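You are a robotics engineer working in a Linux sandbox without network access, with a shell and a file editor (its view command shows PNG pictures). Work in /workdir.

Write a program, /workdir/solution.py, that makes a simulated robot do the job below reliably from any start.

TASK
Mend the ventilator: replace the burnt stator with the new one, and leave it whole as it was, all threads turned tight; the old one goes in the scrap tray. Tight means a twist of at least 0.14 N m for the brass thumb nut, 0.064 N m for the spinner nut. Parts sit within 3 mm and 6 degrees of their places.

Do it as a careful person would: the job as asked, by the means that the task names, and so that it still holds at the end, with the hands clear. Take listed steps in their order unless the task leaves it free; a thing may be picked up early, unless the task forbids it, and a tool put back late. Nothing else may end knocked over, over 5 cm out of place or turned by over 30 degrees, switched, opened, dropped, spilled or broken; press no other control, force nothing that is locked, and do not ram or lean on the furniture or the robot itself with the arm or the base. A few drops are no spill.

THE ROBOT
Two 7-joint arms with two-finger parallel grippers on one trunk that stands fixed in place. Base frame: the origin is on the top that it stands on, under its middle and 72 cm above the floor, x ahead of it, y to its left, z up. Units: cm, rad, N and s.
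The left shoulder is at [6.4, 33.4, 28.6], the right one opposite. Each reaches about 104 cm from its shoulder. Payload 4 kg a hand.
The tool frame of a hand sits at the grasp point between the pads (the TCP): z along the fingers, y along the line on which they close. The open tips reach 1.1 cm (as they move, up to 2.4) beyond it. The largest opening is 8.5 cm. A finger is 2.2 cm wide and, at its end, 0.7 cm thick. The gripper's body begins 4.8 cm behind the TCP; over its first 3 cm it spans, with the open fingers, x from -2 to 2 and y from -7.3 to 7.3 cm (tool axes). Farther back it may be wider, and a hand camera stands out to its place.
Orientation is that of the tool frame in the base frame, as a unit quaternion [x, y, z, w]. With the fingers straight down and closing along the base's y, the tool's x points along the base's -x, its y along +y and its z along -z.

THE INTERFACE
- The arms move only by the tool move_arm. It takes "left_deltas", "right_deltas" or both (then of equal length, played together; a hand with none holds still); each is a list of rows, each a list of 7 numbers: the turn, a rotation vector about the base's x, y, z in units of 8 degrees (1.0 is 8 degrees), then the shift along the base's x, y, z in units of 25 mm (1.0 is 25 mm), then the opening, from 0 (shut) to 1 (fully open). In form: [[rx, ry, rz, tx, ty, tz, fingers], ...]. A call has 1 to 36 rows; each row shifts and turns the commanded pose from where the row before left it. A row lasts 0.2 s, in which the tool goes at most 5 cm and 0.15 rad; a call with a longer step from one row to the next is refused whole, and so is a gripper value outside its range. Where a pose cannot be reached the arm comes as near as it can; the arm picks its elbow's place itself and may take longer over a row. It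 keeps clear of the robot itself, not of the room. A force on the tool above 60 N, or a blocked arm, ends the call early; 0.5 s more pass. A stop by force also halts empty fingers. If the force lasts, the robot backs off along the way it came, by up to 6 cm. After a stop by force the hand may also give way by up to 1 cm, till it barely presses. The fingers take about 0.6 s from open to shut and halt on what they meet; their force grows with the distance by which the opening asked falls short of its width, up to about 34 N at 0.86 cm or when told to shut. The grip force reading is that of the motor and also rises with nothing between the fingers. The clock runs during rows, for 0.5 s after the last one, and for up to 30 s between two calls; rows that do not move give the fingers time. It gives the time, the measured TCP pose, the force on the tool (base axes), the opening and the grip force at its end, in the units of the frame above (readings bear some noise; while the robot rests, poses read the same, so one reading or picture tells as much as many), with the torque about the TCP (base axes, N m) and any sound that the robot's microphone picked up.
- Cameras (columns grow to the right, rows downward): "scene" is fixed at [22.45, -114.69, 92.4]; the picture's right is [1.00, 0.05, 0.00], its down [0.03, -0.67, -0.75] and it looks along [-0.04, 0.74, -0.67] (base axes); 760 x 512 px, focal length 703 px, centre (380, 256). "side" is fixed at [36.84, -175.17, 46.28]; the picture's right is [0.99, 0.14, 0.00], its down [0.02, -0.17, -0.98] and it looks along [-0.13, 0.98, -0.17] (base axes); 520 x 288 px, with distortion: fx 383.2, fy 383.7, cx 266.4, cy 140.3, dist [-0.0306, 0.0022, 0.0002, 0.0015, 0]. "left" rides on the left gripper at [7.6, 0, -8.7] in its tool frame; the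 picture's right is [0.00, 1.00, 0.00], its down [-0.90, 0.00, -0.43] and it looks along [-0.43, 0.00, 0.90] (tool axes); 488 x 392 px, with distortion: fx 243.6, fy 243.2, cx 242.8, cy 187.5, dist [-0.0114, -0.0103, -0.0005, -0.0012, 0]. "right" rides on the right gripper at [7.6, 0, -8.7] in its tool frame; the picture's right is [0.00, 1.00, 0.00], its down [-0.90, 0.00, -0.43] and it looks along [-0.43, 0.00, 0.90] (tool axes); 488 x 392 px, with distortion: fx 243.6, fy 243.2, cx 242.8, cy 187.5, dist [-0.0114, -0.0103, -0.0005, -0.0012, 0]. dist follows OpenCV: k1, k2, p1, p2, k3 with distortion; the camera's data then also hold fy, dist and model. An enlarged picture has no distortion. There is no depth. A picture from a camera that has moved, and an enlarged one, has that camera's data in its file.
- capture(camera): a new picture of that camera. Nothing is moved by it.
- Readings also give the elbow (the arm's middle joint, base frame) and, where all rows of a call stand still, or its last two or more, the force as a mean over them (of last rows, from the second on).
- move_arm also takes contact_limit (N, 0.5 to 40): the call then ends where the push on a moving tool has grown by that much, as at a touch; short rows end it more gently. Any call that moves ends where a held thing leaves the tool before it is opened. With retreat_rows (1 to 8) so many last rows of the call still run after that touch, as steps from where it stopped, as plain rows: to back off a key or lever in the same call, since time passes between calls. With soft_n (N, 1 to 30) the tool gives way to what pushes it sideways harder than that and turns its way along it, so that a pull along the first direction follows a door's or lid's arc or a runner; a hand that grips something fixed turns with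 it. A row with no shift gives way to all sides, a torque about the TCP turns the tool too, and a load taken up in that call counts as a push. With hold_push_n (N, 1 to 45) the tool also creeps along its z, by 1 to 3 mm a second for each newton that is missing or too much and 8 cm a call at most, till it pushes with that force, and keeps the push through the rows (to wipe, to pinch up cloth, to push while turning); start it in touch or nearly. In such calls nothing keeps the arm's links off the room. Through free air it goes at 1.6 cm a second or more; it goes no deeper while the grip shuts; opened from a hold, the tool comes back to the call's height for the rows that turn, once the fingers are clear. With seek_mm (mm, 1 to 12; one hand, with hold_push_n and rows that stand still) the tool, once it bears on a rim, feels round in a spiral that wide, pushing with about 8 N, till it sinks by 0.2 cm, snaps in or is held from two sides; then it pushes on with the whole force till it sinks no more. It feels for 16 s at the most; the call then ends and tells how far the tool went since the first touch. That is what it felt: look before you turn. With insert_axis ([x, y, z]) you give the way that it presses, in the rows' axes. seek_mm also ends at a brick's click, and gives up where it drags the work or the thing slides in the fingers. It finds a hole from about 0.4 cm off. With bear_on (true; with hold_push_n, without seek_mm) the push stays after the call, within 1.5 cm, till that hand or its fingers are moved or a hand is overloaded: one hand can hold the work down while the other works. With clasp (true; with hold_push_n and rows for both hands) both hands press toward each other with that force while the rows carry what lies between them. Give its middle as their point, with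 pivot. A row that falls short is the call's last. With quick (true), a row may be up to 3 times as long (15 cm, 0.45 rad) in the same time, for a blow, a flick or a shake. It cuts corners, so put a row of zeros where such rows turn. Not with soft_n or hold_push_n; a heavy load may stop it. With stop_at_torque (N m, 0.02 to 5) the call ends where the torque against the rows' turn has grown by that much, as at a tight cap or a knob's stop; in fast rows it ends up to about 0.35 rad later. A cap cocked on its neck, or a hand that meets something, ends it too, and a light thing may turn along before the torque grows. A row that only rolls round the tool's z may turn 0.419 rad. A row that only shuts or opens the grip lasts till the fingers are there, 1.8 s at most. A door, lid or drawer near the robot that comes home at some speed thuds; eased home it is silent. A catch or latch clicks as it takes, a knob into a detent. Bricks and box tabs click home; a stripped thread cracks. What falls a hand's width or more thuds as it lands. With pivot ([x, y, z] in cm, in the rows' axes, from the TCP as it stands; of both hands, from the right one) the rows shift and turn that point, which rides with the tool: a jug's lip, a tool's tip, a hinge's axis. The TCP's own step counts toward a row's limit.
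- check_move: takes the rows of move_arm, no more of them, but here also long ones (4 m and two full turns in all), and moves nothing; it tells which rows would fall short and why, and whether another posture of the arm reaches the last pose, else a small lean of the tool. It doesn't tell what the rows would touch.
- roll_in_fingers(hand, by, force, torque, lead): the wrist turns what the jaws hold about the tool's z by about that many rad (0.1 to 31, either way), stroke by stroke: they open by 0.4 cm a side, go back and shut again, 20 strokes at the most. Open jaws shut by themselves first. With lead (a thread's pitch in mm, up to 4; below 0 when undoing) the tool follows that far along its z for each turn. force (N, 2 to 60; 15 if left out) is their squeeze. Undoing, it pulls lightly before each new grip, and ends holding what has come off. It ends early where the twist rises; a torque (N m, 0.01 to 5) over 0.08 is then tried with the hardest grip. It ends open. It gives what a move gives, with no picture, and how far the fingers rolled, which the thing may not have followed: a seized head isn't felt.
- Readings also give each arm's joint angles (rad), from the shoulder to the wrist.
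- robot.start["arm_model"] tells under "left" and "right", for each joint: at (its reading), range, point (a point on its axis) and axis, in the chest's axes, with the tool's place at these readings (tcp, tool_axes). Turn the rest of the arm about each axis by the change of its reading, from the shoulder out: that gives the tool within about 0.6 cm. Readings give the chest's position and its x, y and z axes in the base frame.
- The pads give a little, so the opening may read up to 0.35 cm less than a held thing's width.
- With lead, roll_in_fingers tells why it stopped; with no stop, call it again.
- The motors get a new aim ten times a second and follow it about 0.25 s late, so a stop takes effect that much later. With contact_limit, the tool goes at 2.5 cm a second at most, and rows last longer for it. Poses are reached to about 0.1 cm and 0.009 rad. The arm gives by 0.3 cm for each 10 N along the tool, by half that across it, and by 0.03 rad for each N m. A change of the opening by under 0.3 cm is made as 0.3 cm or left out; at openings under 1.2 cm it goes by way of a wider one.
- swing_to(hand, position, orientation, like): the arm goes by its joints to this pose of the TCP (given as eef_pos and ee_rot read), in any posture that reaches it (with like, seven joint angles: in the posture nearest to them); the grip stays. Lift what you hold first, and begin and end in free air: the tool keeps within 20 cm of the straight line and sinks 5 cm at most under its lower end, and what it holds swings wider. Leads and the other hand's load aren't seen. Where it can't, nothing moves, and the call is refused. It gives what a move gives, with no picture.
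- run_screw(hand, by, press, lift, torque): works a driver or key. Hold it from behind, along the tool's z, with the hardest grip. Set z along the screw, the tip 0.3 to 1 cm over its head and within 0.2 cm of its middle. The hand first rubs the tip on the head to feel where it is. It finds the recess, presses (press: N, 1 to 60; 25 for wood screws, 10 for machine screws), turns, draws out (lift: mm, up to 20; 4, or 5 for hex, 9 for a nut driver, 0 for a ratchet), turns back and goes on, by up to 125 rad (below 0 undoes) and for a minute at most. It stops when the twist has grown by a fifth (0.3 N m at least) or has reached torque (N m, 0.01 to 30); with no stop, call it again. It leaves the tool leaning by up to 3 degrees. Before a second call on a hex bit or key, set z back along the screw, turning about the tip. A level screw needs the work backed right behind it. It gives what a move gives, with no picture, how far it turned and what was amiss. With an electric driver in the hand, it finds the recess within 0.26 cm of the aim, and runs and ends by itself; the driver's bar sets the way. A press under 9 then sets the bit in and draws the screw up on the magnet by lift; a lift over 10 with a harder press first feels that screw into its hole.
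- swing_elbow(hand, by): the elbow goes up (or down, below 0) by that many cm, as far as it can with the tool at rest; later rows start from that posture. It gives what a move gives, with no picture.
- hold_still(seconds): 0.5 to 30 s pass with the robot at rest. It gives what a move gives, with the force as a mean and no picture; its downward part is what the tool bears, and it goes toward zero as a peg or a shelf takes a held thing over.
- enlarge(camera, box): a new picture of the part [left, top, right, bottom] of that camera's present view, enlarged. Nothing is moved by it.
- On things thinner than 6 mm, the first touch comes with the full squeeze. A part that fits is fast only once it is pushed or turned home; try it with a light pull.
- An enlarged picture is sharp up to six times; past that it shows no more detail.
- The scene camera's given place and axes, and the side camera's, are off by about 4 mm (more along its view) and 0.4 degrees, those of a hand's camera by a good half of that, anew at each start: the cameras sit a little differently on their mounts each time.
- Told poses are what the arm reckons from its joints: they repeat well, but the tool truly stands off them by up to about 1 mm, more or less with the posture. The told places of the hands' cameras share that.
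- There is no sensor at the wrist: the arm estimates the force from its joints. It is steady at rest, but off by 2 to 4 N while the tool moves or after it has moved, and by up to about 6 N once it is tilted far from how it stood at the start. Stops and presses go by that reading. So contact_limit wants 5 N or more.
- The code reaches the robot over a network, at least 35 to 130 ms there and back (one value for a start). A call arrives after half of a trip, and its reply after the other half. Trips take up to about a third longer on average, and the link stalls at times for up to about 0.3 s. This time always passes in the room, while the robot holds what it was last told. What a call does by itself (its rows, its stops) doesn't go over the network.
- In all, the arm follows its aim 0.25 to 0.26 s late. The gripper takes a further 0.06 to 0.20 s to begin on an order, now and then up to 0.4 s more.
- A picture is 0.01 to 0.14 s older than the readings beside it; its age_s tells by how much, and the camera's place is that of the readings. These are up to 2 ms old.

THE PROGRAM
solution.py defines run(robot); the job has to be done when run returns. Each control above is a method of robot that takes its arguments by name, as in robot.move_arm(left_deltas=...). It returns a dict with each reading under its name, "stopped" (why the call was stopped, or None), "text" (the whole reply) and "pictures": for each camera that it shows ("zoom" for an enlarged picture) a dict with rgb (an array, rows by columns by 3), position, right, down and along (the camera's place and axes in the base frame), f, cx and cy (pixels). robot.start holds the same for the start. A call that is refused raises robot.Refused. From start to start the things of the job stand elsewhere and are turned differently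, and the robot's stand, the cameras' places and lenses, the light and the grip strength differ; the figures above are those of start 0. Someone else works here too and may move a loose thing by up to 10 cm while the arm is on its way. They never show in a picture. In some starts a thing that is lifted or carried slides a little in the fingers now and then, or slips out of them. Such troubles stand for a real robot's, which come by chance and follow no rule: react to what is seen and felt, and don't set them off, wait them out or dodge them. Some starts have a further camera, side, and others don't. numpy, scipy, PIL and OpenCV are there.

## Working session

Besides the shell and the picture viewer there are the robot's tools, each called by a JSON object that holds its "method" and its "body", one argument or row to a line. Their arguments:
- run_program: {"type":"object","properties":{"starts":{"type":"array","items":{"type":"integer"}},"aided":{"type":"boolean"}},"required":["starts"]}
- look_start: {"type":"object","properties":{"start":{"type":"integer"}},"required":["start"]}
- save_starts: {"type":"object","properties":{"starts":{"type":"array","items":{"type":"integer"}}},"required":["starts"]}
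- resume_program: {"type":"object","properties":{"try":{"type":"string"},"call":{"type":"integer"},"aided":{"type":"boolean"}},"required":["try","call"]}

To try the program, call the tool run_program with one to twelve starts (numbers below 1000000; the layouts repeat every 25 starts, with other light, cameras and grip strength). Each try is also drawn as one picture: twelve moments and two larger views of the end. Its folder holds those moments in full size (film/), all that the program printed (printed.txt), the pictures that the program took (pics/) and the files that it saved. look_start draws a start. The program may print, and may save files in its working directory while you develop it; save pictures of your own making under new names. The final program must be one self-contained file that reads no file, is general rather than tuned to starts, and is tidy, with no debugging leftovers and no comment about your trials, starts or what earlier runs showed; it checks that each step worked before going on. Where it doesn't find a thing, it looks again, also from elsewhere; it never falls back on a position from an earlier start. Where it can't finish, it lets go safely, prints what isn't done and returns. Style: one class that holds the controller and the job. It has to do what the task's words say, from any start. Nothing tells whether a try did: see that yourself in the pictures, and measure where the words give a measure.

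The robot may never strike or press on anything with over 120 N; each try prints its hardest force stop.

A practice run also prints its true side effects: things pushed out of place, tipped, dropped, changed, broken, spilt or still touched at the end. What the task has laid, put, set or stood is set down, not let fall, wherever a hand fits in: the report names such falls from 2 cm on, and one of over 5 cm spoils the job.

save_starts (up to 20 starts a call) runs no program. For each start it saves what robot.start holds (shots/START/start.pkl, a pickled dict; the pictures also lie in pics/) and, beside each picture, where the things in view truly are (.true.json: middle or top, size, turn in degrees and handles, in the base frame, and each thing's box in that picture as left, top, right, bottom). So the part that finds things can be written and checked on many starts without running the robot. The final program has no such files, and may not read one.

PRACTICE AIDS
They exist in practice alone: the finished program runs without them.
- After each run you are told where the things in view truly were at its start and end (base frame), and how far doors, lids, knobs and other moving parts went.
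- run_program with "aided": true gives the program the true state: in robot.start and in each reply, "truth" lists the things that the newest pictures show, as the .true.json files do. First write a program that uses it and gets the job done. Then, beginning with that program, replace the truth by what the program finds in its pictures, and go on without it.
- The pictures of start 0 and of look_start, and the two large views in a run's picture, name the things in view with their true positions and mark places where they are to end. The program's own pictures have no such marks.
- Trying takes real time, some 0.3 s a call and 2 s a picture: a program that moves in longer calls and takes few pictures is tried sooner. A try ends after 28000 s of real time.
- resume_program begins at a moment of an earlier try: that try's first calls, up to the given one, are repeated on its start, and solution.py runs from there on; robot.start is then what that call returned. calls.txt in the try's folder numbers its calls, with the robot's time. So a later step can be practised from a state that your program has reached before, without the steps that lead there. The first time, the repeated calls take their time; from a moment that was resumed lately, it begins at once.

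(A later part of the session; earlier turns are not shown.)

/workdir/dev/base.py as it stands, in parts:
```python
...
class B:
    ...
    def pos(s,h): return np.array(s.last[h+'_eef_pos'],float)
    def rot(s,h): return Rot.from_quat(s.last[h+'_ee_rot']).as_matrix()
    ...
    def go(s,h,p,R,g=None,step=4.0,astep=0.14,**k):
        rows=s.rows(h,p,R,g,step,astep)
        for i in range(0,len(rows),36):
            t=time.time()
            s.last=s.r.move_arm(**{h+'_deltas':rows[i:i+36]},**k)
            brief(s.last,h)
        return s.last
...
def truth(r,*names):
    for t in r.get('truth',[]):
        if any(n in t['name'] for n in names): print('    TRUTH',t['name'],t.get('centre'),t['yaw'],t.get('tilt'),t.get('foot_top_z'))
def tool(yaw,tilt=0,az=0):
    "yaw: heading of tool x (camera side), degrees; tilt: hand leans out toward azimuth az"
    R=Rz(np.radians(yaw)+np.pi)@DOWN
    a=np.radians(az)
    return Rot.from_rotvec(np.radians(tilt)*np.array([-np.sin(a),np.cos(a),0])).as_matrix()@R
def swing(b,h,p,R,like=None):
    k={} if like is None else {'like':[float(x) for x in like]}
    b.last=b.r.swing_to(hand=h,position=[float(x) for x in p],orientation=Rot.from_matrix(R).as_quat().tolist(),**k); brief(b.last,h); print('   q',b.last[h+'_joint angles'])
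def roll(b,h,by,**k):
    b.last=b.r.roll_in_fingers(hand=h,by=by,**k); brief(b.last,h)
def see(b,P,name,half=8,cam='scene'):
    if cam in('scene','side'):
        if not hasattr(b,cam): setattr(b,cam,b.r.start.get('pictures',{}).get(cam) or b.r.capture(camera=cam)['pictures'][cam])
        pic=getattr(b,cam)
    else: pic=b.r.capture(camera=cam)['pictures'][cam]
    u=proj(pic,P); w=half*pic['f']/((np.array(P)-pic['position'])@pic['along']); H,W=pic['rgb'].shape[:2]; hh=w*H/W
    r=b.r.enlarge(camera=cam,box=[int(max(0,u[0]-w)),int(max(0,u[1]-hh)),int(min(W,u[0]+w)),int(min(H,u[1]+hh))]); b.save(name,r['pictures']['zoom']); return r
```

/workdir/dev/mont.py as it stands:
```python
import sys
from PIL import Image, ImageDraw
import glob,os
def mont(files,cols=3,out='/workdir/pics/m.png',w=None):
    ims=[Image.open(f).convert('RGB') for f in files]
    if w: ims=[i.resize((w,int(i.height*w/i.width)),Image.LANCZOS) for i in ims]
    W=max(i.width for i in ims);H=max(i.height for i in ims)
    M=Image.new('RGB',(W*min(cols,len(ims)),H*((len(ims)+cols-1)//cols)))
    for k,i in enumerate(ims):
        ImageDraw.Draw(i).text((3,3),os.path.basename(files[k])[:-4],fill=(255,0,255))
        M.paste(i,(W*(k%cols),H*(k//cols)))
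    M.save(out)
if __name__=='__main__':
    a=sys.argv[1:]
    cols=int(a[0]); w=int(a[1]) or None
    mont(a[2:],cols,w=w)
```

{"method": "resume_program", "body": {
  "try": "007_start8",
  "call": 24,
  "aided": true
}}

```text
start 8: the program ran to its end; ended at 149 s after 7 calls; force stops 0; side effects: fan spinner is still touched; fan impeller is still touched; picture: runs/008_start8/film.png
truly, at the start (base frame, cm): rear motor shell middle [14.2, -10.0, 5.0], turned 90.0 degrees; new stator middle [18.9, -30.2, 2.2], turned 135.0 degrees; front motor shell middle [14.2, -10.0, 7.0], turned 90.0 degrees; fan impeller middle [14.6, -9.5, 12.1], turned 90.0 degrees; dust collar middle [14.2, -10.0, 9.5], turned 90.0 degrees; brass thumb nut middle [17.1, -12.9, 8.3], turned 90.0 degrees; spinner nut middle [14.2, -10.0, 15.0], turned 90.0 degrees; burnt stator middle [14.2, -10.0, 4.3], turned 90.0 degrees; scrap tray top [15.7, 19.0, 0.4], turned -90.0 degrees
truly, at the end (base frame, cm): rear motor shell middle [14.2, -10.0, 5.0], turned 90.0 degrees; new stator middle [18.9, -30.2, 2.2], turned 135.0 degrees; cage rotor middle [14.2, -10.0, 7.6], turned 137.0 degrees; front motor shell middle [14.2, -10.0, 7.0], turned 90.0 degrees; fan impeller middle [14.3, -9.3, 12.1], turned 117.0 degrees; dust collar middle [14.2, -10.0, 9.5], turned 90.0 degrees; brass thumb nut middle [17.2, -12.9, 8.3], turned 90.0 degrees; brass thumb nut middle [11.3, -7.0, 8.3], turned 90.0 degrees; spinner nut middle [14.2, -9.9, 15.8], turned 167.0 degrees; burnt stator middle [14.2, -10.0, 4.3], turned 90.0 degrees; scrap tray top [15.7, 19.0, 0.4], turned -90.0 degrees; leaflet middle [-18.1, -15.5, 13.3], turned 95.0 degrees; scrap tray middle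 [15.7, 19.0, 1.3], turned 90.0 degrees
  t 76.3 [14.23, -9.95, 16.53] yaw 79.9 F [-0.9, -0.9, 0.2] T [0.09, -0.1, 0.02] gap 4.81 0.1 None ['fingers rolled: -6.283', 'strokes: 3']
    TRUTH cage rotor [14.2, -10.0, 7.6] 136.0 0 [1.4, 13.8]
    TRUTH fan impeller [14.3, -9.4, 12.1] 116.0 0 [10.4, 13.8]
    TRUTH spinner nut [14.2, -10.0, 15.1] 169.0 0 [13.9, 16.2]
    TRUTH cage rotor [14.2, -10.0, 7.6] 136.0 0 [1.4, 13.8]
    TRUTH fan impeller [14.3, -9.4, 12.1] 116.0 0 [10.4, 13.8]
    TRUTH spinner nut [14.2, -10.0, 15.1] 169.0 0 [13.9, 16.2]
  t 114.1 [14.21, -9.88, 16.7] yaw 79.6 F [-0.3, -1.7, -0.7] T [0.19, -0.04, -0.24] gap 4.81 0.1 None ['fingers rolled: -6.283', 'strokes: 3']
    TRUTH cage rotor [14.2, -10.0, 7.6] 137.0 0 [1.4, 13.8]
    TRUTH fan impeller [14.3, -9.3, 12.1] 117.0 0 [10.3, 13.9]
    TRUTH spinner nut [14.2, -9.9, 15.1] 168.0 0 [14.0, 16.3]
    TRUTH cage rotor [14.2, -10.0, 7.6] 137.0 0 [1.4, 13.8]
    TRUTH fan impeller [14.3, -9.3, 12.1] 117.0 0 [10.3, 13.9]
    TRUTH spinner nut [14.2, -9.9, 15.1] 168.0 0 [14.0, 16.3]
  t 149.2 [14.15, -9.94, 17.39] yaw 79.3 F [-0.2, -0.3, -2.6] T [-0.14, -0.06, -0.19] gap 3.2 37.2 it has come off its thread and is still held ['fingers rolled: -6.283', 'strokes: 3', 'stopped: it has come off its thread and is still held']
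    TRUTH cage rotor [14.2, -10.0, 7.6] 137.0 0 [1.4, 13.8]
    TRUTH fan impeller [14.3, -9.3, 12.1] 117.0 0 [10.3, 13.9]
    TRUTH spinner nut [14.2, -9.9, 15.8] 167.0 0 [14.7, 17.0]
    TRUTH cage rotor [14.2, -10.0, 7.6] 137.0 0 [1.4, 13.8]
    TRUTH fan impeller [14.3, -9.3, 12.1] 117.0 0 [10.3, 13.9]
    TRUTH spinner nut [14.2, -9.9, 15.8] 167.0 0 [14.7, 17.0]
```

```bash
cd /workdir && tail -3 runs/008_start8/calls.txt; cat dev/base.py > solution.py; cat >> solution.py <<'EOF'
def run(robot):
    b=B(robot); h='left'; o='right'
    F=np.array([14.2,-10,0])
    truth(see(b,F+[0,0,14],f'u0',5),'spinner','impeller','rotor')
    b.go(h,b.pos(h)+[0,0,3],b.rot(h),step=0.5)
    truth(see(b,F+[0,0,16],f'u1',5),'spinner','impeller','rotor')
    see(b,F+[0,0,15],'u2',4,h)
    b.go(o,b.pos(o)+[2,-4,6],b.rot(o))
    swing(b,o,[42,-45,33],tool(180))
    b.go(h,[26,-2,22],tool(0))
    b.go(h,[26,3,5],tool(0))
    b.go(h,[26,3,2.2],tool(0),step=0.3,contact_limit=6)
    truth(b.last,'spinner')
    b.go(h,b.pos(h),b.rot(h),g=0.6)
    b.go(h,b.pos(h)+[0,0,20],b.rot(h))
    b.go(h,F+[0,0,20],tool(0),g=0.7)
    see(b,F+[0,0,14],'u3',4,h)
    b.go(h,F+[-7.6,0,19],tool(0),g=0.7)
    see(b,F+[0,0,14],'u4',4,h)
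    truth(see(b,F+[0,0,14],f'u5',4),'spinner','impeller','rotor')
EOF
```

```text
29 114.2 s enlarge
30 149.2 s roll_in_fingers
31 149.4 s enlarge
```

{"method": "resume_program", "body": {
  "try": "008_start8",
  "call": 31,
  "aided": true
}}

```text
start 8: the program ran to its end; ended at 173 s after 20 calls; force stops 0; side effects: none; picture: runs/009_start8/film.png
truly, at the start (base frame, cm): rear motor shell middle [14.2, -10.0, 5.0], turned 90.0 degrees; new stator middle [18.9, -30.2, 2.2], turned 135.0 degrees; front motor shell middle [14.2, -10.0, 7.0], turned 90.0 degrees; fan impeller middle [14.6, -9.5, 12.1], turned 90.0 degrees; dust collar middle [14.2, -10.0, 9.5], turned 90.0 degrees; brass thumb nut middle [17.1, -12.9, 8.3], turned 90.0 degrees; spinner nut middle [14.2, -10.0, 15.0], turned 90.0 degrees; burnt stator middle [14.2, -10.0, 4.3], turned 90.0 degrees; scrap tray top [15.7, 19.0, 0.4], turned -90.0 degrees
truly, at the end (base frame, cm): rear motor shell middle [14.2, -10.0, 5.0], turned 90.0 degrees; new stator middle [18.9, -30.2, 2.2], turned 135.0 degrees; cage rotor middle [14.2, -10.0, 7.6], turned 135.0 degrees; front motor shell middle [14.2, -10.0, 7.0], turned 90.0 degrees; fan impeller middle [14.3, -9.4, 12.1], turned 115.0 degrees; dust collar middle [14.2, -10.0, 9.5], turned 90.0 degrees; brass thumb nut middle [17.1, -13.0, 8.3], turned 90.0 degrees; brass thumb nut middle [11.2, -7.0, 8.3], turned 90.0 degrees; spinner nut middle [26.1, 3.0, 1.2], turned 88.0 degrees; burnt stator middle [14.2, -10.0, 4.3], turned 90.0 degrees; scrap tray top [15.7, 19.0, 0.4], turned -90.0 degrees; leaflet middle [-18.1, -15.5, 13.3], turned 95.0 degrees; scrap tray middle [15.7, 19.0, 1.3], turned 90.0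 degrees
    TRUTH cage rotor [14.2, -10.0, 7.6] 137.0 0 [1.4, 13.8]
    TRUTH fan impeller [14.3, -9.3, 12.1] 117.0 0 [10.3, 13.9]
    TRUTH spinner nut [14.2, -9.9, 15.8] 167.0 0 [14.7, 17.0]
  t 151.7 [14.15, -9.94, 20.39] yaw 79.3 F [1.8, 0.7, -0.7] T [-0.18, 0.21, -0.21] gap 3.2 0.3 None []
    TRUTH cage rotor [14.2, -10.0, 7.6] 137.0 0 [1.4, 13.8]
    TRUTH fan impeller [14.3, -9.3, 12.1] 117.0 0 [10.3, 13.9]
    TRUTH spinner nut [14.2, -9.9, 18.8] 167.0 0 [17.7, 20.0]
  t 153.4 [19.34, -22.15, 17.99] yaw -55.0 F [0.8, 1.0, -3.2] T [0.14, 0.21, 0.35] gap 0.0 29.3 None []
  t 159.6 [41.98, -45.03, 32.98] yaw 180.0 F [1.3, 2.1, -1.6] T [-0.46, 0.2, 0.03] gap 0.0 29.8 None []
   q [0.63, 0.309, 1.281, 1.625, -0.297, 1.431, -2.461]
  t 162.2 [25.98, -1.98, 22.05] yaw -0.0 F [1.7, -1.6, -1.2] T [0.11, 0.15, -0.21] gap 3.2 37.4 None []
  t 163.9 [25.95, 3.03, 4.92] yaw 0.2 F [0.7, -0.6, -0.1] T [-0.03, 0.09, -0.04] gap 3.2 37.2 None []
  t 166.7 [26.04, 2.96, 2.72] yaw -0.2 F [0.0, -0.1, 0.3] T [0.0, -0.1, 0.05] gap 3.2 37.0 stopped in row 10 (left hand): the force on the tool changed by as much as was asked; the commanded pose now lies on the row's line, as far along as the tool got ["stopped in row 10 (left hand): the force on the tool changed by as much as was asked; the commanded pose now lies on the row's line, as far along as the tool got"]
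    TRUTH spinner nut [26.1, 3.0, 1.2] 88.0 0 [0.0, 2.3]
  t 167.7 [26.04, 2.95, 2.71] yaw -0.2 F [0.0, -0.3, -0.2] T [0.02, -0.1, 0.05] gap 5.08 0.1 None []
  t 169.3 [26.03, 2.97, 22.76] yaw -0.3 F [0.8, -1.4, -0.8] T [0.25, 0.18, -0.2] gap 5.08 0.1 None []
  t 171.1 [14.12, -9.95, 19.92] yaw -0.2 F [0.6, 0.1, 0.7] T [-0.08, 0.12, -0.16] gap 5.96 0.0 None []
  t 172.4 [6.64, -10.04, 19.02] yaw 0.2 F [1.3, 0.3, -1.8] T [0.11, -0.04, -0.25] gap 5.96 0.0 None []
    TRUTH cage rotor [14.2, -10.0, 7.6] 135.0 0 [1.4, 13.8]
    TRUTH fan impeller [14.3, -9.4, 12.1] 115.0 0 [10.4, 13.8]
    TRUTH spinner nut [26.1, 3.0, 1.2] 88.0 0 [0.0, 2.3]
```

```bash
cd /workdir/runs/009_start8; python3 ../../dev/mont.py 3 0 u0.png u1.png u5.png u2.png u3.png u4.png; tail -1 calls.txt
```

```text
51 172.9 s enlarge
```

View /workdir/pics/m.png

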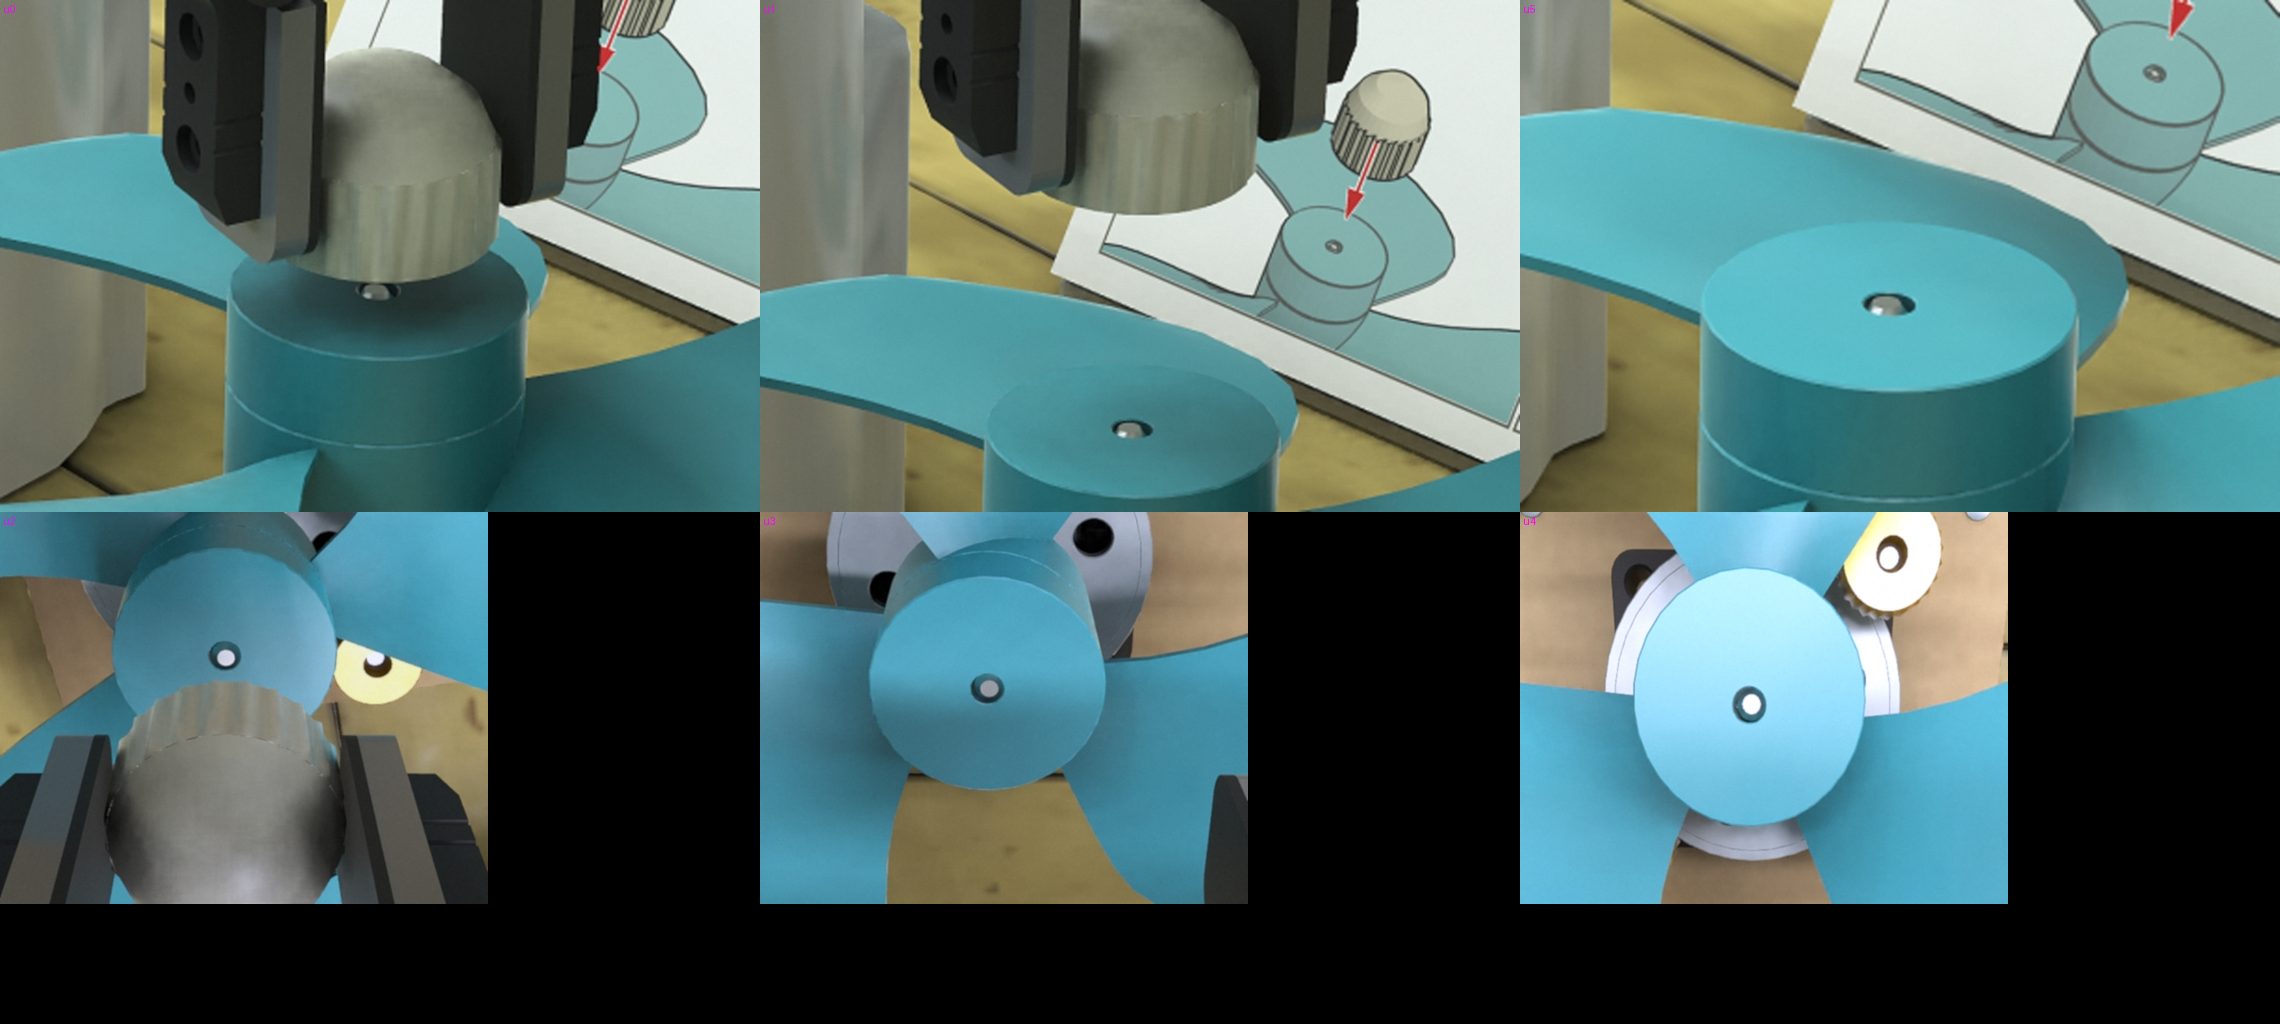

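```bash
cd /workdir && cat dev/base.py > solution.py; cat >> solution.py <<'EOF'
def run(robot):
    b=B(robot); h='left'; o='right'
    F=np.array([14.2,-10,0])
    b.go(h,F+[0,0,19],tool(0),g=0.7)
    b.go(h,F+[0,0,15.1],tool(0),step=1,contact_limit=8)
    b.go(h,F+[0,0,15.1],tool(0),g=0.3)
    see(b,F+[0,0,14],'v0',5,h)
    for z in (15.6,16.5,18,21):
        b.go(h,F+[0,0,z],tool(0),step=0.4); truth(b.last,'impeller','rotor','collar','shell')
    truth(see(b,F+[0,0,13],'v1',6),'impeller','rotor','collar')
    b.go(h,[24,-22,21],tool(0))
    b.go(h,[27,-19.5,21],tool(0))
    truth(see(b,F+[0,0,11],'v2',5),'impeller','rotor','collar')
    b.go(h,[26,3,21],tool(0))
    b.go(h,[15.7,19,21],tool(0))
    b.go(h,[15.7,19,9],tool(0))
    b.go(h,[15.7,19,4],tool(0),step=0.3,contact_limit=6)
    b.go(h,b.pos(h),b.rot(h),g=0.7)
    b.go(h,b.pos(h)+[0,0,16],b.rot(h))
    b.go(h,F+[0,0,20],tool(0),g=0.5)
    see(b,F+[0,0,10],'v3',6,h)
    b.go(h,F+[-7.6,0,19],tool(0),g=0.5)
    see(b,F+[0,0,12],'v4',4,h)
    see(b,F+[0,0,9],'v5',8,h)
EOF
```

```text
(no output)
```

{"method": "resume_program", "body": {
  "try": "009_start8",
  "call": 51,
  "aided": true
}}

```text
start 8: the program ran to its end; ended at 204 s after 28 calls; force stops 0; side effects: none; picture: runs/010_start8/film.png
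truly, at the start (base frame, cm): rear motor shell middle [14.2, -10.0, 5.0], turned 90.0 degrees; new stator middle [18.9, -30.2, 2.2], turned 135.0 degrees; front motor shell middle [14.2, -10.0, 7.0], turned 90.0 degrees; fan impeller middle [14.6, -9.5, 12.1], turned 90.0 degrees; dust collar middle [14.2, -10.0, 9.5], turned 90.0 degrees; brass thumb nut middle [17.1, -12.9, 8.3], turned 90.0 degrees; spinner nut middle [14.2, -10.0, 15.0], turned 90.0 degrees; burnt stator middle [14.2, -10.0, 4.3], turned 90.0 degrees; scrap tray top [15.7, 19.0, 0.4], turned -90.0 degrees
truly, at the end (base frame, cm): rear motor shell middle [14.2, -10.0, 5.0], turned 90.0 degrees; new stator middle [18.9, -30.2, 2.2], turned 135.0 degrees; cage rotor middle [14.2, -10.0, 7.6], turned 127.0 degrees; front motor shell middle [14.2, -10.0, 7.0], turned 90.0 degrees; fan impeller middle [17.2, 19.2, 4.0], turned 126.0 degrees; dust collar middle [14.2, -10.0, 9.5], turned 90.0 degrees; brass thumb nut middle [17.1, -13.0, 8.3], turned 90.0 degrees; brass thumb nut middle [11.3, -7.1, 8.3], turned 90.0 degrees; spinner nut middle [26.1, 3.0, 1.2], turned 88.0 degrees; burnt stator middle [14.2, -10.0, 4.3], turned 90.0 degrees; scrap tray top [15.7, 19.0, 0.4], turned -90.0 degrees; leaflet middle [-18.1, -15.5, 13.3], turned 95.0 degrees; scrap tray middle [15.7, 19.0, 1.3], turned 90.0 degrees
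2 F [-0.6, -1.0, -2.9] T [-0.01, -0.2, -0.18] gap 3.96 36.4 None []
    TRUTH rear motor shell [14.2, -10.0, 5.0] 90.0 0 [1.2, 8.8]
    TRUTH cage rotor [14.2, -10.0, 7.6] 127.0 0 [1.4, 13.8]
    TRUTH front motor shell [14.2, -10.0, 7.0] 90.0 0 [5.2, 8.8]
    TRUTH fan impeller [14.4, -9.5, 15.0] 115.0 0 [13.3, 16.8]
    TRUTH dust collar [14.2, -10.0, 9.5] 90.0 0 [8.8, 10.2]
  t 183.8 [14.19, -10.0, 21.1] yaw 0.1 F [1.7, 0.3, -1.7] T [-0.15, -0.01, -0.36] gap 3.96 36.8 None []
    TRUTH rear motor shell [14.2, -10.0, 5.0] 90.0 0 [1.2, 8.8]
    TRUTH cage rotor [14.2, -10.0, 7.6] 127.0 0 [1.4, 13.8]
    TRUTH front motor shell [14.2, -10.0, 7.0] 90.0 0 [5.2, 8.8]
    TRUTH fan impeller [14.4, -9.4, 18.1] 115.0 0 [16.3, 19.9]
    TRUTH dust collar [14.2, -10.0, 9.5] 90.0 0 [8.8, 10.2]
    TRUTH cage rotor [14.2, -10.0, 7.6] 127.0 0 [1.4, 13.8]
    TRUTH fan impeller [14.4, -9.4, 18.1] 115.0 0 [16.3, 19.8]
    TRUTH dust collar [14.2, -10.0, 9.5] 90.0 0 [8.8, 10.2]
  t 185.7 [24.04, -21.96, 20.91] yaw 0.1 F [0.9, -0.4, -0.9] T [-0.13, 0.19, -0.17] gap 3.96 37.3 None []
  t 186.5 [26.93, -19.46, 21.03] yaw -0.0 F [0.4, -0.4, -1.0] T [-0.11, -0.06, -0.2] gap 3.96 36.5 None []
    TRUTH cage rotor [14.2, -10.0, 7.6] 127.0 0 [1.4, 13.8]
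    TRUTH fan impeller [27.2, -18.8, 18.1] 115.0 0 [16.3, 19.9]
    TRUTH dust collar [14.2, -10.0, 9.5] 90.0 0 [8.8, 10.2]
  t 188.7 [25.99, 2.95, 20.91] yaw 0.0 F [2.1, -1.4, -2.3] T [0.15, 0.1, -0.16] gap 3.96 37.3 None []
  t 190.4 [15.74, 19.0, 21.06] yaw 0.1 F [1.5, -2.0, -1.8] T [0.2, 0.13, -0.16] gap 3.96 37.1 None []
  t 192.2 [15.73, 18.98, 14.64] yaw 0.0 F [0.9, -1.9, -1.7] T [0.2, -0.09, -0.06] gap 3.96 36.9 None ['left hand out of reach, approached as far as the arm can: row 3 (row 3: joint 4 at its end (1 is at the shoulder); short by 2.6 cm and 0.0 rad)']
  t 194.5 [15.83, 18.75, 13.34] yaw -0.2 F [-0.6, -0.1, -2.3] T [-0.19, -0.19, -0.15] gap 3.96 37.0 None ['left hand out of reach, approached as far as the arm can: row 6 (row 6: joint 4 at its end (1 is at the shoulder); short by 0.5 cm and 0.0 rad)']
  t 195.5 [15.84, 18.85, 13.32] yaw -0.3 F [0.1, 0.1, -1.0] T [-0.21, -0.16, -0.11] gap 5.96 0.1 None []
  t 197.1 [15.82, 18.86, 29.27] yaw -0.3 F [0.9, -1.2, -1.1] T [0.09, -0.09, -0.07] gap 5.96 0.0 None []
  t 201.2 [14.24, -10.04, 20.03] yaw 0.2 F [0.6, -0.9, -1.0] T [0.02, 0.05, -0.13] gap 4.28 0.1 None []
  t 203.5 [6.57, -10.03, 18.95] yaw -0.2 F [0.9, -2.1, -0.4] T [0.32, 0.09, -0.12] gap 4.28 0.0 None []
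```

```bash
cd /workdir/runs/010_start8; python3 ../../dev/mont.py 3 0 v0.png v1.png v2.png v3.png v4.png v5.png; tail -1 calls.txt; head -30 printed.txt
```

```text
79 204.0 s enlarge
  t 174.0 [14.3, -9.93, 19.0] yaw 0.2 F [-0.5, -1.5, -1.9] T [0.03, -0.16, -0.14] gap 5.96 0.1 None []
  t 176.3 [14.08, -10.02, 15.07] yaw 0.2 F [0.4, -1.4, 0.7] T [-0.02, -0.06, -0.06] gap 5.96 0.1 None []
  t 177.6 [14.16, -10.01, 15.09] yaw -0.3 F [-3.0, -0.7, 0.8] T [0.01, -0.18, -0.13] gap 3.96 36.5 None []
  t 179.0 [14.23, -9.97, 15.6] yaw -0.2 F [-0.7, -0.5, -1.6] T [0.15, -0.17, -0.33] gap 3.96 36.8 None []
    TRUTH rear motor shell [14.2, -10.0, 5.0] 90.0 0 [1.2, 8.8]
    TRUTH cage rotor [14.2, -10.0, 7.6] 129.0 1 [1.4, 13.8]
    TRUTH front motor shell [14.2, -10.0, 7.0] 90.0 0 [5.2, 8.8]
    TRUTH fan impeller [14.4, -9.4, 12.6] 115.0 0 [10.8, 14.4]
    TRUTH dust collar [14.2, -10.0, 9.5] 90.0 0 [8.8, 10.2]
  t 180.2 [14.25, -10.02, 16.53] yaw 0.3 F [-0.6, -0.8, -3.7] T [0.03, -0.24, -0.27] gap 3.96 37.0 None []
    TRUTH rear motor shell [14.2, -10.0, 5.0] 90.0 0 [1.2, 8.8]
    TRUTH cage rotor [14.2, -10.0, 7.6] 127.0 1 [1.4, 13.8]
    TRUTH front motor shell [14.2, -10.0, 7.0] 90.0 0 [5.2, 8.8]
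    TRUTH fan impeller [14.5, -9.4, 13.5] 115.0 0 [11.8, 15.3]
    TRUTH dust collar [14.2, -10.0, 9.5] 90.0 0 [8.8, 10.2]
  t 181.6 [14.18, -10.07, 18.0] yaw -0.2 F [-0.6, -1.0, -2.9] T [-0.01, -0.2, -0.18] gap 3.96 36.4 None []
    TRUTH rear motor shell [14.2, -10.0, 5.0] 90.0 0 [1.2, 8.8]
    TRUTH cage rotor [14.2, -10.0, 7.6] 127.0 0 [1.4, 13.8]
    TRUTH front motor shell [14.2, -10.0, 7.0] 90.0 0 [5.2, 8.8]
    TRUTH fan impeller [14.4, -9.5, 15.0] 115.0 0 [13.3, 16.8]
    TRUTH dust collar [14.2, -10.0, 9.5] 90.0 0 [8.8, 10.2]
  t 183.8 [14.19, -10.0, 21.1] yaw 0.1 F [1.7, 0.3, -1.7] T [-0.15, -0.01, -0.36] gap 3.96 36.8 None []
    TRUTH rear motor shell [14.2, -10.0, 5.0] 90.0 0 [1.2, 8.8]
    TRUTH cage rotor [14.2, -10.0, 7.6] 127.0 0 [1.4, 13.8]
    TRUTH front motor shell [14.2, -10.0, 7.0] 90.0 0 [5.2, 8.8]
    TRUTH fan impeller [14.4, -9.4, 18.1] 115.0 0 [16.3, 19.9]
    TRUTH dust collar [14.2, -10.0, 9.5] 90.0 0 [8.8, 10.2]
    TRUTH cage rotor [14.2, -10.0, 7.6] 127.0 0 [1.4, 13.8]
    TRUTH fan impeller [14.4, -9.4, 18.1] 115.0 0 [16.3, 19.8]
    TRUTH dust collar [14.2, -10.0, 9.5] 90.0 0 [8.8, 10.2]
```

View /workdir/pics/m.png

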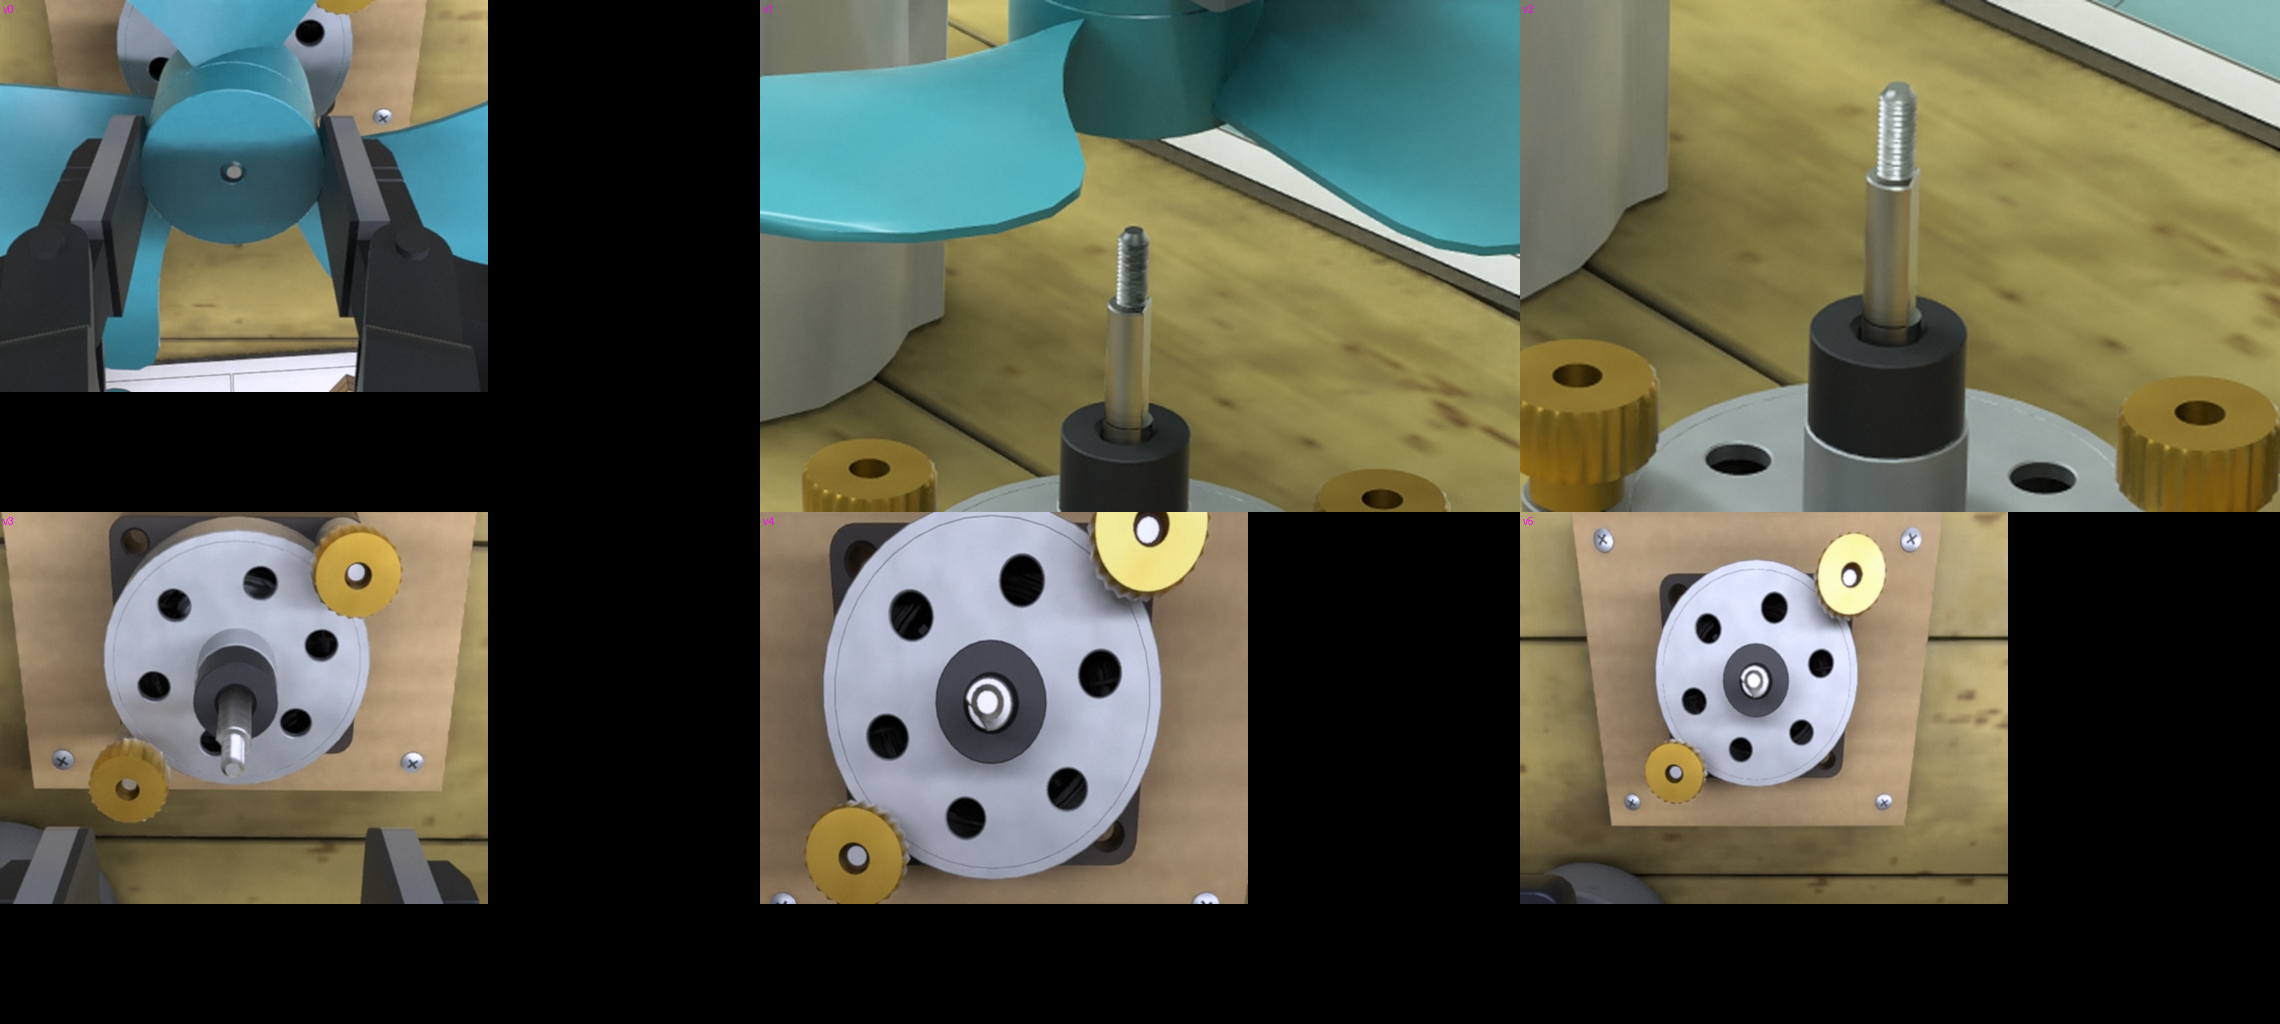

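```bash
cd /workdir && cat dev/base.py > solution.py; cat >> solution.py <<'EOF'
def run(robot):
    b=B(robot); h='left'; o='right'
    F=np.array([14.2,-10,0])
    b.go(h,F+[0,0,19],tool(0),g=0.4)
    b.go(h,F+[0,0,11.45],tool(0),step=1,contact_limit=8)
    b.go(h,F+[0,0,11.45],tool(0),g=0.1)
    see(b,F+[0,0,10],'v0',4,h)
    see(b,F+[0,0,10],'v1',6)
    for z in (12,13,18):
        b.go(h,F+[0,0,z],tool(0),step=0.4); truth(b.last,'rotor','collar')
    b.go(h,[20,4,18],tool(0))
    b.go(h,[20,4,4],tool(0))
    b.go(h,[20,4,2],tool(0),step=0.3,contact_limit=6)
    b.go(h,b.pos(h),b.rot(h),g=0.4)
    b.go(h,b.pos(h)+[0,0,16],b.rot(h))
    A=F+[2.93,-2.93,0]
    b.go(h,A+[0,0,18],tool(-45),g=0.38)
    b.go(h,A+[0,0,10.5],tool(-45),step=1,contact_limit=8)
    b.go(h,A+[0,0,10.5],tool(-45))
    see(b,A+[0,0,9],'v2',4,h)
    see(b,A+[0,0,12],'v3',8)
    for by in (-0.5,-0.5,-1.0,-1.5):
        roll(b,h,by,force=25,lead=-0.8); truth(b.last,'thumb','shell','rotor')
        see(b,A+[0,0,12],'v4',8)
EOF
```

```text
(no output)
```

{"method": "resume_program", "body": {
  "try": "010_start8",
  "call": 79,
  "aided": true
}}

```text
start 8: the program ran to its end; ended at 274 s after 29 calls; force stops 0; side effects: fan cage is still touched; picture: runs/011_start8/film.png
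truly, at the start (base frame, cm): rear motor shell middle [14.2, -10.0, 5.0], turned 90.0 degrees; new stator middle [18.9, -30.2, 2.2], turned 135.0 degrees; front motor shell middle [14.2, -10.0, 7.0], turned 90.0 degrees; fan impeller middle [14.6, -9.5, 12.1], turned 90.0 degrees; dust collar middle [14.2, -10.0, 9.5], turned 90.0 degrees; brass thumb nut middle [17.1, -12.9, 8.3], turned 90.0 degrees; spinner nut middle [14.2, -10.0, 15.0], turned 90.0 degrees; burnt stator middle [14.2, -10.0, 4.3], turned 90.0 degrees; scrap tray top [15.7, 19.0, 0.4], turned -90.0 degrees
truly, at the end (base frame, cm): rear motor shell middle [14.4, -10.3, 5.5], turned 90.0 degrees; new stator middle [18.9, -30.2, 2.2], turned 135.0 degrees; cage rotor middle [14.6, -10.6, 8.1], turned 119.0 degrees; front motor shell middle [14.6, -10.5, 7.5], turned 90.0 degrees; fan impeller middle [17.2, 19.2, 4.0], turned 126.0 degrees; dust collar middle [20.0, 3.9, 0.7], turned 91.0 degrees; brass thumb nut middle [17.6, -13.5, 8.3], turned 121.0 degrees; brass thumb nut middle [11.7, -7.7, 9.3], turned 90.0 degrees; spinner nut middle [26.1, 3.0, 1.2], turned 88.0 degrees; burnt stator middle [14.4, -10.3, 4.8], turned 90.0 degrees; scrap tray top [15.7, 19.0, 0.4], turned -90.0 degrees; scrap tray middle [15.7, 19.0, 1.3], turned 90.0 degrees; leaflet middle [-18.1, -15.5, 13.3], turned 95.0 degrees
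mmanded pose now lies on the row's line, as far along as the tool got"]
  t 222.3 [20.01, 3.92, 2.63] yaw 0.3 F [0.9, -0.6, 0.0] T [0.01, 0.02, -0.11] gap 3.4 0.0 None []
  t 223.7 [20.03, 3.94, 18.67] yaw 0.3 F [-0.8, -0.8, -1.4] T [0.13, -0.23, -0.39] gap 3.4 0.0 None []
  t 225.6 [17.11, -12.92, 17.91] yaw -45.4 F [1.7, -2.0, -1.0] T [0.25, 0.24, -0.11] gap 3.4 0.0 None []
  t 229.3 [17.14, -12.96, 10.53] yaw -45.0 F [-0.1, -1.1, 1.0] T [0.07, -0.15, -0.1] gap 3.36 0.0 None []
  t 230.1 [17.12, -12.93, 10.5] yaw -45.2 F [0.2, -0.5, 0.0] T [-0.06, -0.13, -0.08] gap 3.4 0.1 None []
  t 236.3 [17.13, -12.95, 10.51] yaw -16.3 F [1.2, -0.8, 1.0] T [-0.08, 0.12, -0.25] gap 3.24 0.1 None ['fingers rolled: -0.506', 'strokes: 1']
    TRUTH rear motor shell [14.2, -10.0, 5.0] 90.0 0 [1.2, 8.8]
    TRUTH cage rotor [14.2, -10.0, 7.6] 127.0 0 [1.4, 13.8]
    TRUTH front motor shell [14.2, -10.0, 7.0] 90.0 0 [5.2, 8.8]
    TRUTH brass thumb nut [17.2, -12.9, 8.3] 119.0 0 [7.4, 9.2]
    TRUTH brass thumb nut [11.3, -7.1, 8.3] 90.0 0 [7.4, 9.2]
  t 242.1 [17.12, -12.98, 10.51] yaw 12.3 F [0.4, -1.7, -0.2] T [0.17, -0.13, -0.33] gap 3.24 0.1 None ['fingers rolled: -0.506', 'strokes: 1']
    TRUTH rear motor shell [14.2, -10.0, 5.0] 90.0 0 [1.2, 8.8]
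    TRUTH cage rotor [14.2, -10.0, 7.6] 127.0 0 [1.4, 13.8]
    TRUTH front motor shell [14.2, -10.0, 7.0] 90.0 0 [5.2, 8.8]
    TRUTH brass thumb nut [17.2, -12.9, 8.3] 147.0 0 [7.4, 9.2]
    TRUTH brass thumb nut [11.3, -7.1, 8.3] 90.0 0 [7.4, 9.2]
  t 270.6 [17.69, -12.52, 11.44] yaw 43.9 F [3.5, -1.3, 0.7] T [0.26, 0.23, -0.19] gap 5.24 0.0 None ['fingers rolled: -0.995', 'strokes: 3']
    TRUTH rear motor shell [14.2, -10.0, 5.0] 90.0 0 [1.2, 8.8]
    TRUTH cage rotor [14.1, -10.0, 7.6] 118.0 1 [1.4, 13.8]
    TRUTH front motor shell [14.1, -10.0, 7.0] 90.0 0 [5.2, 8.8]
    TRUTH brass thumb nut [17.1, -13.0, 8.3] 121.0 0 [7.4, 9.2]
    TRUTH brass thumb nut [11.2, -7.1, 8.3] 90.0 0 [7.4, 9.2]
  t 273.4 [17.01, -11.82, 11.86] yaw 43.9 F [-2.7, -0.1, -1.3] T [0.18, -0.2, -0.1] gap 0.0 28.5 the jaws are shut, and hold nothing ['fingers rolled: 0.0', 'strokes: 0', 'stopped: the jaws are shut, and hold nothing']
    TRUTH rear motor shell [14.4, -10.3, 5.5] 90.0 6 [1.2, 9.9]
    TRUTH cage rotor [14.6, -10.6, 8.1] 119.0 7 [1.6, 14.6]
    TRUTH front motor shell [14.6, -10.5, 7.5] 90.0 6 [5.1, 9.9]
    TRUTH brass thumb nut [17.6, -13.5, 8.3] 121.0 6 [7.3, 9.4]
    TRUTH brass thumb nut [11.7, -7.7, 9.3] 90.0 6 [8.2, 10.3]
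```

```bash
cd /workdir && grep -n roll runs/011_start8/calls.txt | tail -5; cat dev/base.py > solution.py; cat >> solution.py <<'EOF'
def run(robot):
    b=B(robot); h='left'; o='right'
    F=np.array([14.2,-10,0])
    A=F+[2.93,-2.93,0]
    t=time.time()
    z=10.5
    for i in range(25):
        b.go(h,A+[0,0,z],tool(-92),g=0.38,astep=0.14)
        roll(b,h,-1.57,force=25,lead=-0.8); z=b.pos(h)[2]
        truth(b.last,'thumb')
        if b.last['stopped']: break
    print('real',time.time()-t)
    see(b,A+[0,0,10],'v4',5)
EOF
```

```text
30:30 149.2 s roll_in_fingers
101:101 236.3 s roll_in_fingers
103:103 242.1 s roll_in_fingers
105:105 270.6 s roll_in_fingers
107:107 273.4 s roll_in_fingers
```

{"method": "resume_program", "body": {
  "try": "011_start8",
  "call": 100,
  "aided": true
}}

```text
start 8: the program ran to its end; ended at 493 s after 52 calls; force stops 0; side effects: none; picture: runs/012_start8/film.png
truly, at the start (base frame, cm): rear motor shell middle [14.2, -10.0, 5.0], turned 90.0 degrees; new stator middle [18.9, -30.2, 2.2], turned 135.0 degrees; front motor shell middle [14.2, -10.0, 7.0], turned 90.0 degrees; fan impeller middle [14.6, -9.5, 12.1], turned 90.0 degrees; dust collar middle [14.2, -10.0, 9.5], turned 90.0 degrees; brass thumb nut middle [17.1, -12.9, 8.3], turned 90.0 degrees; spinner nut middle [14.2, -10.0, 15.0], turned 90.0 degrees; burnt stator middle [14.2, -10.0, 4.3], turned 90.0 degrees; scrap tray top [15.7, 19.0, 0.4], turned -90.0 degrees
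truly, at the end (base frame, cm): rear motor shell middle [14.2, -10.1, 5.0], turned 90.0 degrees; new stator middle [18.9, -30.2, 2.2], turned 135.0 degrees; cage rotor middle [14.2, -10.0, 7.6], turned 127.0 degrees; front motor shell middle [14.2, -10.1, 7.0], turned 90.0 degrees; fan impeller middle [17.2, 19.2, 4.0], turned 126.0 degrees; dust collar middle [20.0, 3.9, 0.7], turned 91.0 degrees; brass thumb nut middle [17.1, -13.0, 8.9], turned -177.0 degrees; brass thumb nut middle [11.2, -7.1, 8.3], turned 90.0 degrees; spinner nut middle [26.1, 3.0, 1.2], turned 88.0 degrees; burnt stator middle [14.2, -10.1, 4.3], turned 90.0 degrees; scrap tray top [15.7, 19.0, 0.4], turned -90.0 degrees; scrap tray middle [15.7, 19.0, 1.3], turned 90.0 degrees; leaflet middle [-18.1, -15.5, 13.3], turned 95.0 degrees
F [0.5, -0.6, -0.9] T [-0.02, 0.05, -0.19] gap 3.29 0.1 None ['fingers rolled: -1.571', 'strokes: 2']
    TRUTH brass thumb nut [17.1, -13.0, 8.8] 2.0 0 [7.9, 9.7]
    TRUTH brass thumb nut [11.2, -7.1, 8.3] 90.0 0 [7.4, 9.2]
  t 431.9 [17.04, -12.89, 11.05] yaw -91.9 F [0.4, -1.6, 0.0] T [0.26, -0.04, -0.32] gap 3.29 0.1 None []
  t 439.4 [17.02, -12.98, 11.08] yaw -2.1 F [0.9, -1.6, -0.9] T [0.15, 0.18, -0.28] gap 3.29 0.0 None ['fingers rolled: -1.571', 'strokes: 2']
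    TRUTH brass thumb nut [17.1, -13.0, 8.8] 92.0 0 [7.9, 9.7]
    TRUTH brass thumb nut [11.2, -7.1, 8.3] 90.0 0 [7.4, 9.2]
  t 442.4 [17.17, -12.93, 11.11] yaw -92.1 F [0.1, -1.5, -0.1] T [0.29, -0.11, -0.14] gap 3.29 0.2 None []
  t 449.9 [17.09, -12.98, 11.16] yaw -1.8 F [0.1, -2.8, -0.6] T [0.46, -0.17, -0.21] gap 3.29 0.0 None ['fingers rolled: -1.571', 'strokes: 2']
    TRUTH brass thumb nut [17.2, -13.0, 8.8] -178.0 0 [7.9, 9.7]
    TRUTH brass thumb nut [11.2, -7.1, 8.3] 90.0 0 [7.4, 9.2]
  t 453.1 [17.06, -13.02, 11.16] yaw -91.9 F [0.6, -1.4, -0.1] T [0.21, 0.08, -0.21] gap 3.29 0.0 None []
  t 460.6 [17.11, -12.99, 11.16] yaw -1.9 F [0.6, -1.8, -0.2] T [0.26, -0.08, -0.18] gap 3.29 0.1 None ['fingers rolled: -1.571', 'strokes: 2']
    TRUTH brass thumb nut [17.1, -13.0, 8.9] -88.0 0 [8.0, 9.8]
    TRUTH brass thumb nut [11.2, -7.1, 8.3] 90.0 0 [7.4, 9.2]
  t 463.6 [17.12, -12.91, 11.09] yaw -91.8 F [0.9, -1.3, -0.5] T [-0.02, 0.0, -0.09] gap 3.29 0.1 None []
  t 471.2 [17.06, -12.97, 11.21] yaw -2.1 F [0.7, -1.9, -1.3] T [0.28, 0.18, -0.29] gap 3.29 0.0 None ['fingers rolled: -1.571', 'strokes: 2']
    TRUTH brass thumb nut [17.1, -13.0, 8.9] 2.0 0 [8.0, 9.8]
    TRUTH brass thumb nut [11.2, -7.1, 8.3] 90.0 0 [7.4, 9.2]
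  t 474.2 [17.19, -12.94, 11.12] yaw -91.9 F [0.8, -1.3, -0.4] T [0.13, -0.03, -0.1] gap 3.29 0.1 None []
  t 481.7 [17.11, -12.98, 11.25] yaw -1.9 F [1.5, -1.6, 0.4] T [0.21, 0.09, -0.19] gap 3.29 0.1 None ['fingers rolled: -1.571', 'strokes: 2']
    TRUTH brass thumb nut [17.1, -13.0, 8.9] 92.0 0 [8.0, 9.8]
    TRUTH brass thumb nut [11.2, -7.1, 8.3] 90.0 0 [7.4, 9.2]
  t 484.7 [17.09, -13.02, 11.27] yaw -92.1 F [0.6, -1.5, -1.9] T [0.03, -0.05, -0.13] gap 3.29 0.1 None []
  t 492.4 [17.12, -12.98, 11.26] yaw -1.7 F [0.5, -0.5, -1.3] T [0.04, -0.14, -0.15] gap 3.29 0.1 None ['fingers rolled: -1.571', 'strokes: 2']
    TRUTH brass thumb nut [17.1, -13.0, 8.9] -177.0 0 [8.0, 9.8]
    TRUTH brass thumb nut [11.2, -7.1, 8.3] 90.0 0 [7.4, 9.2]
real 544.756786108017
```

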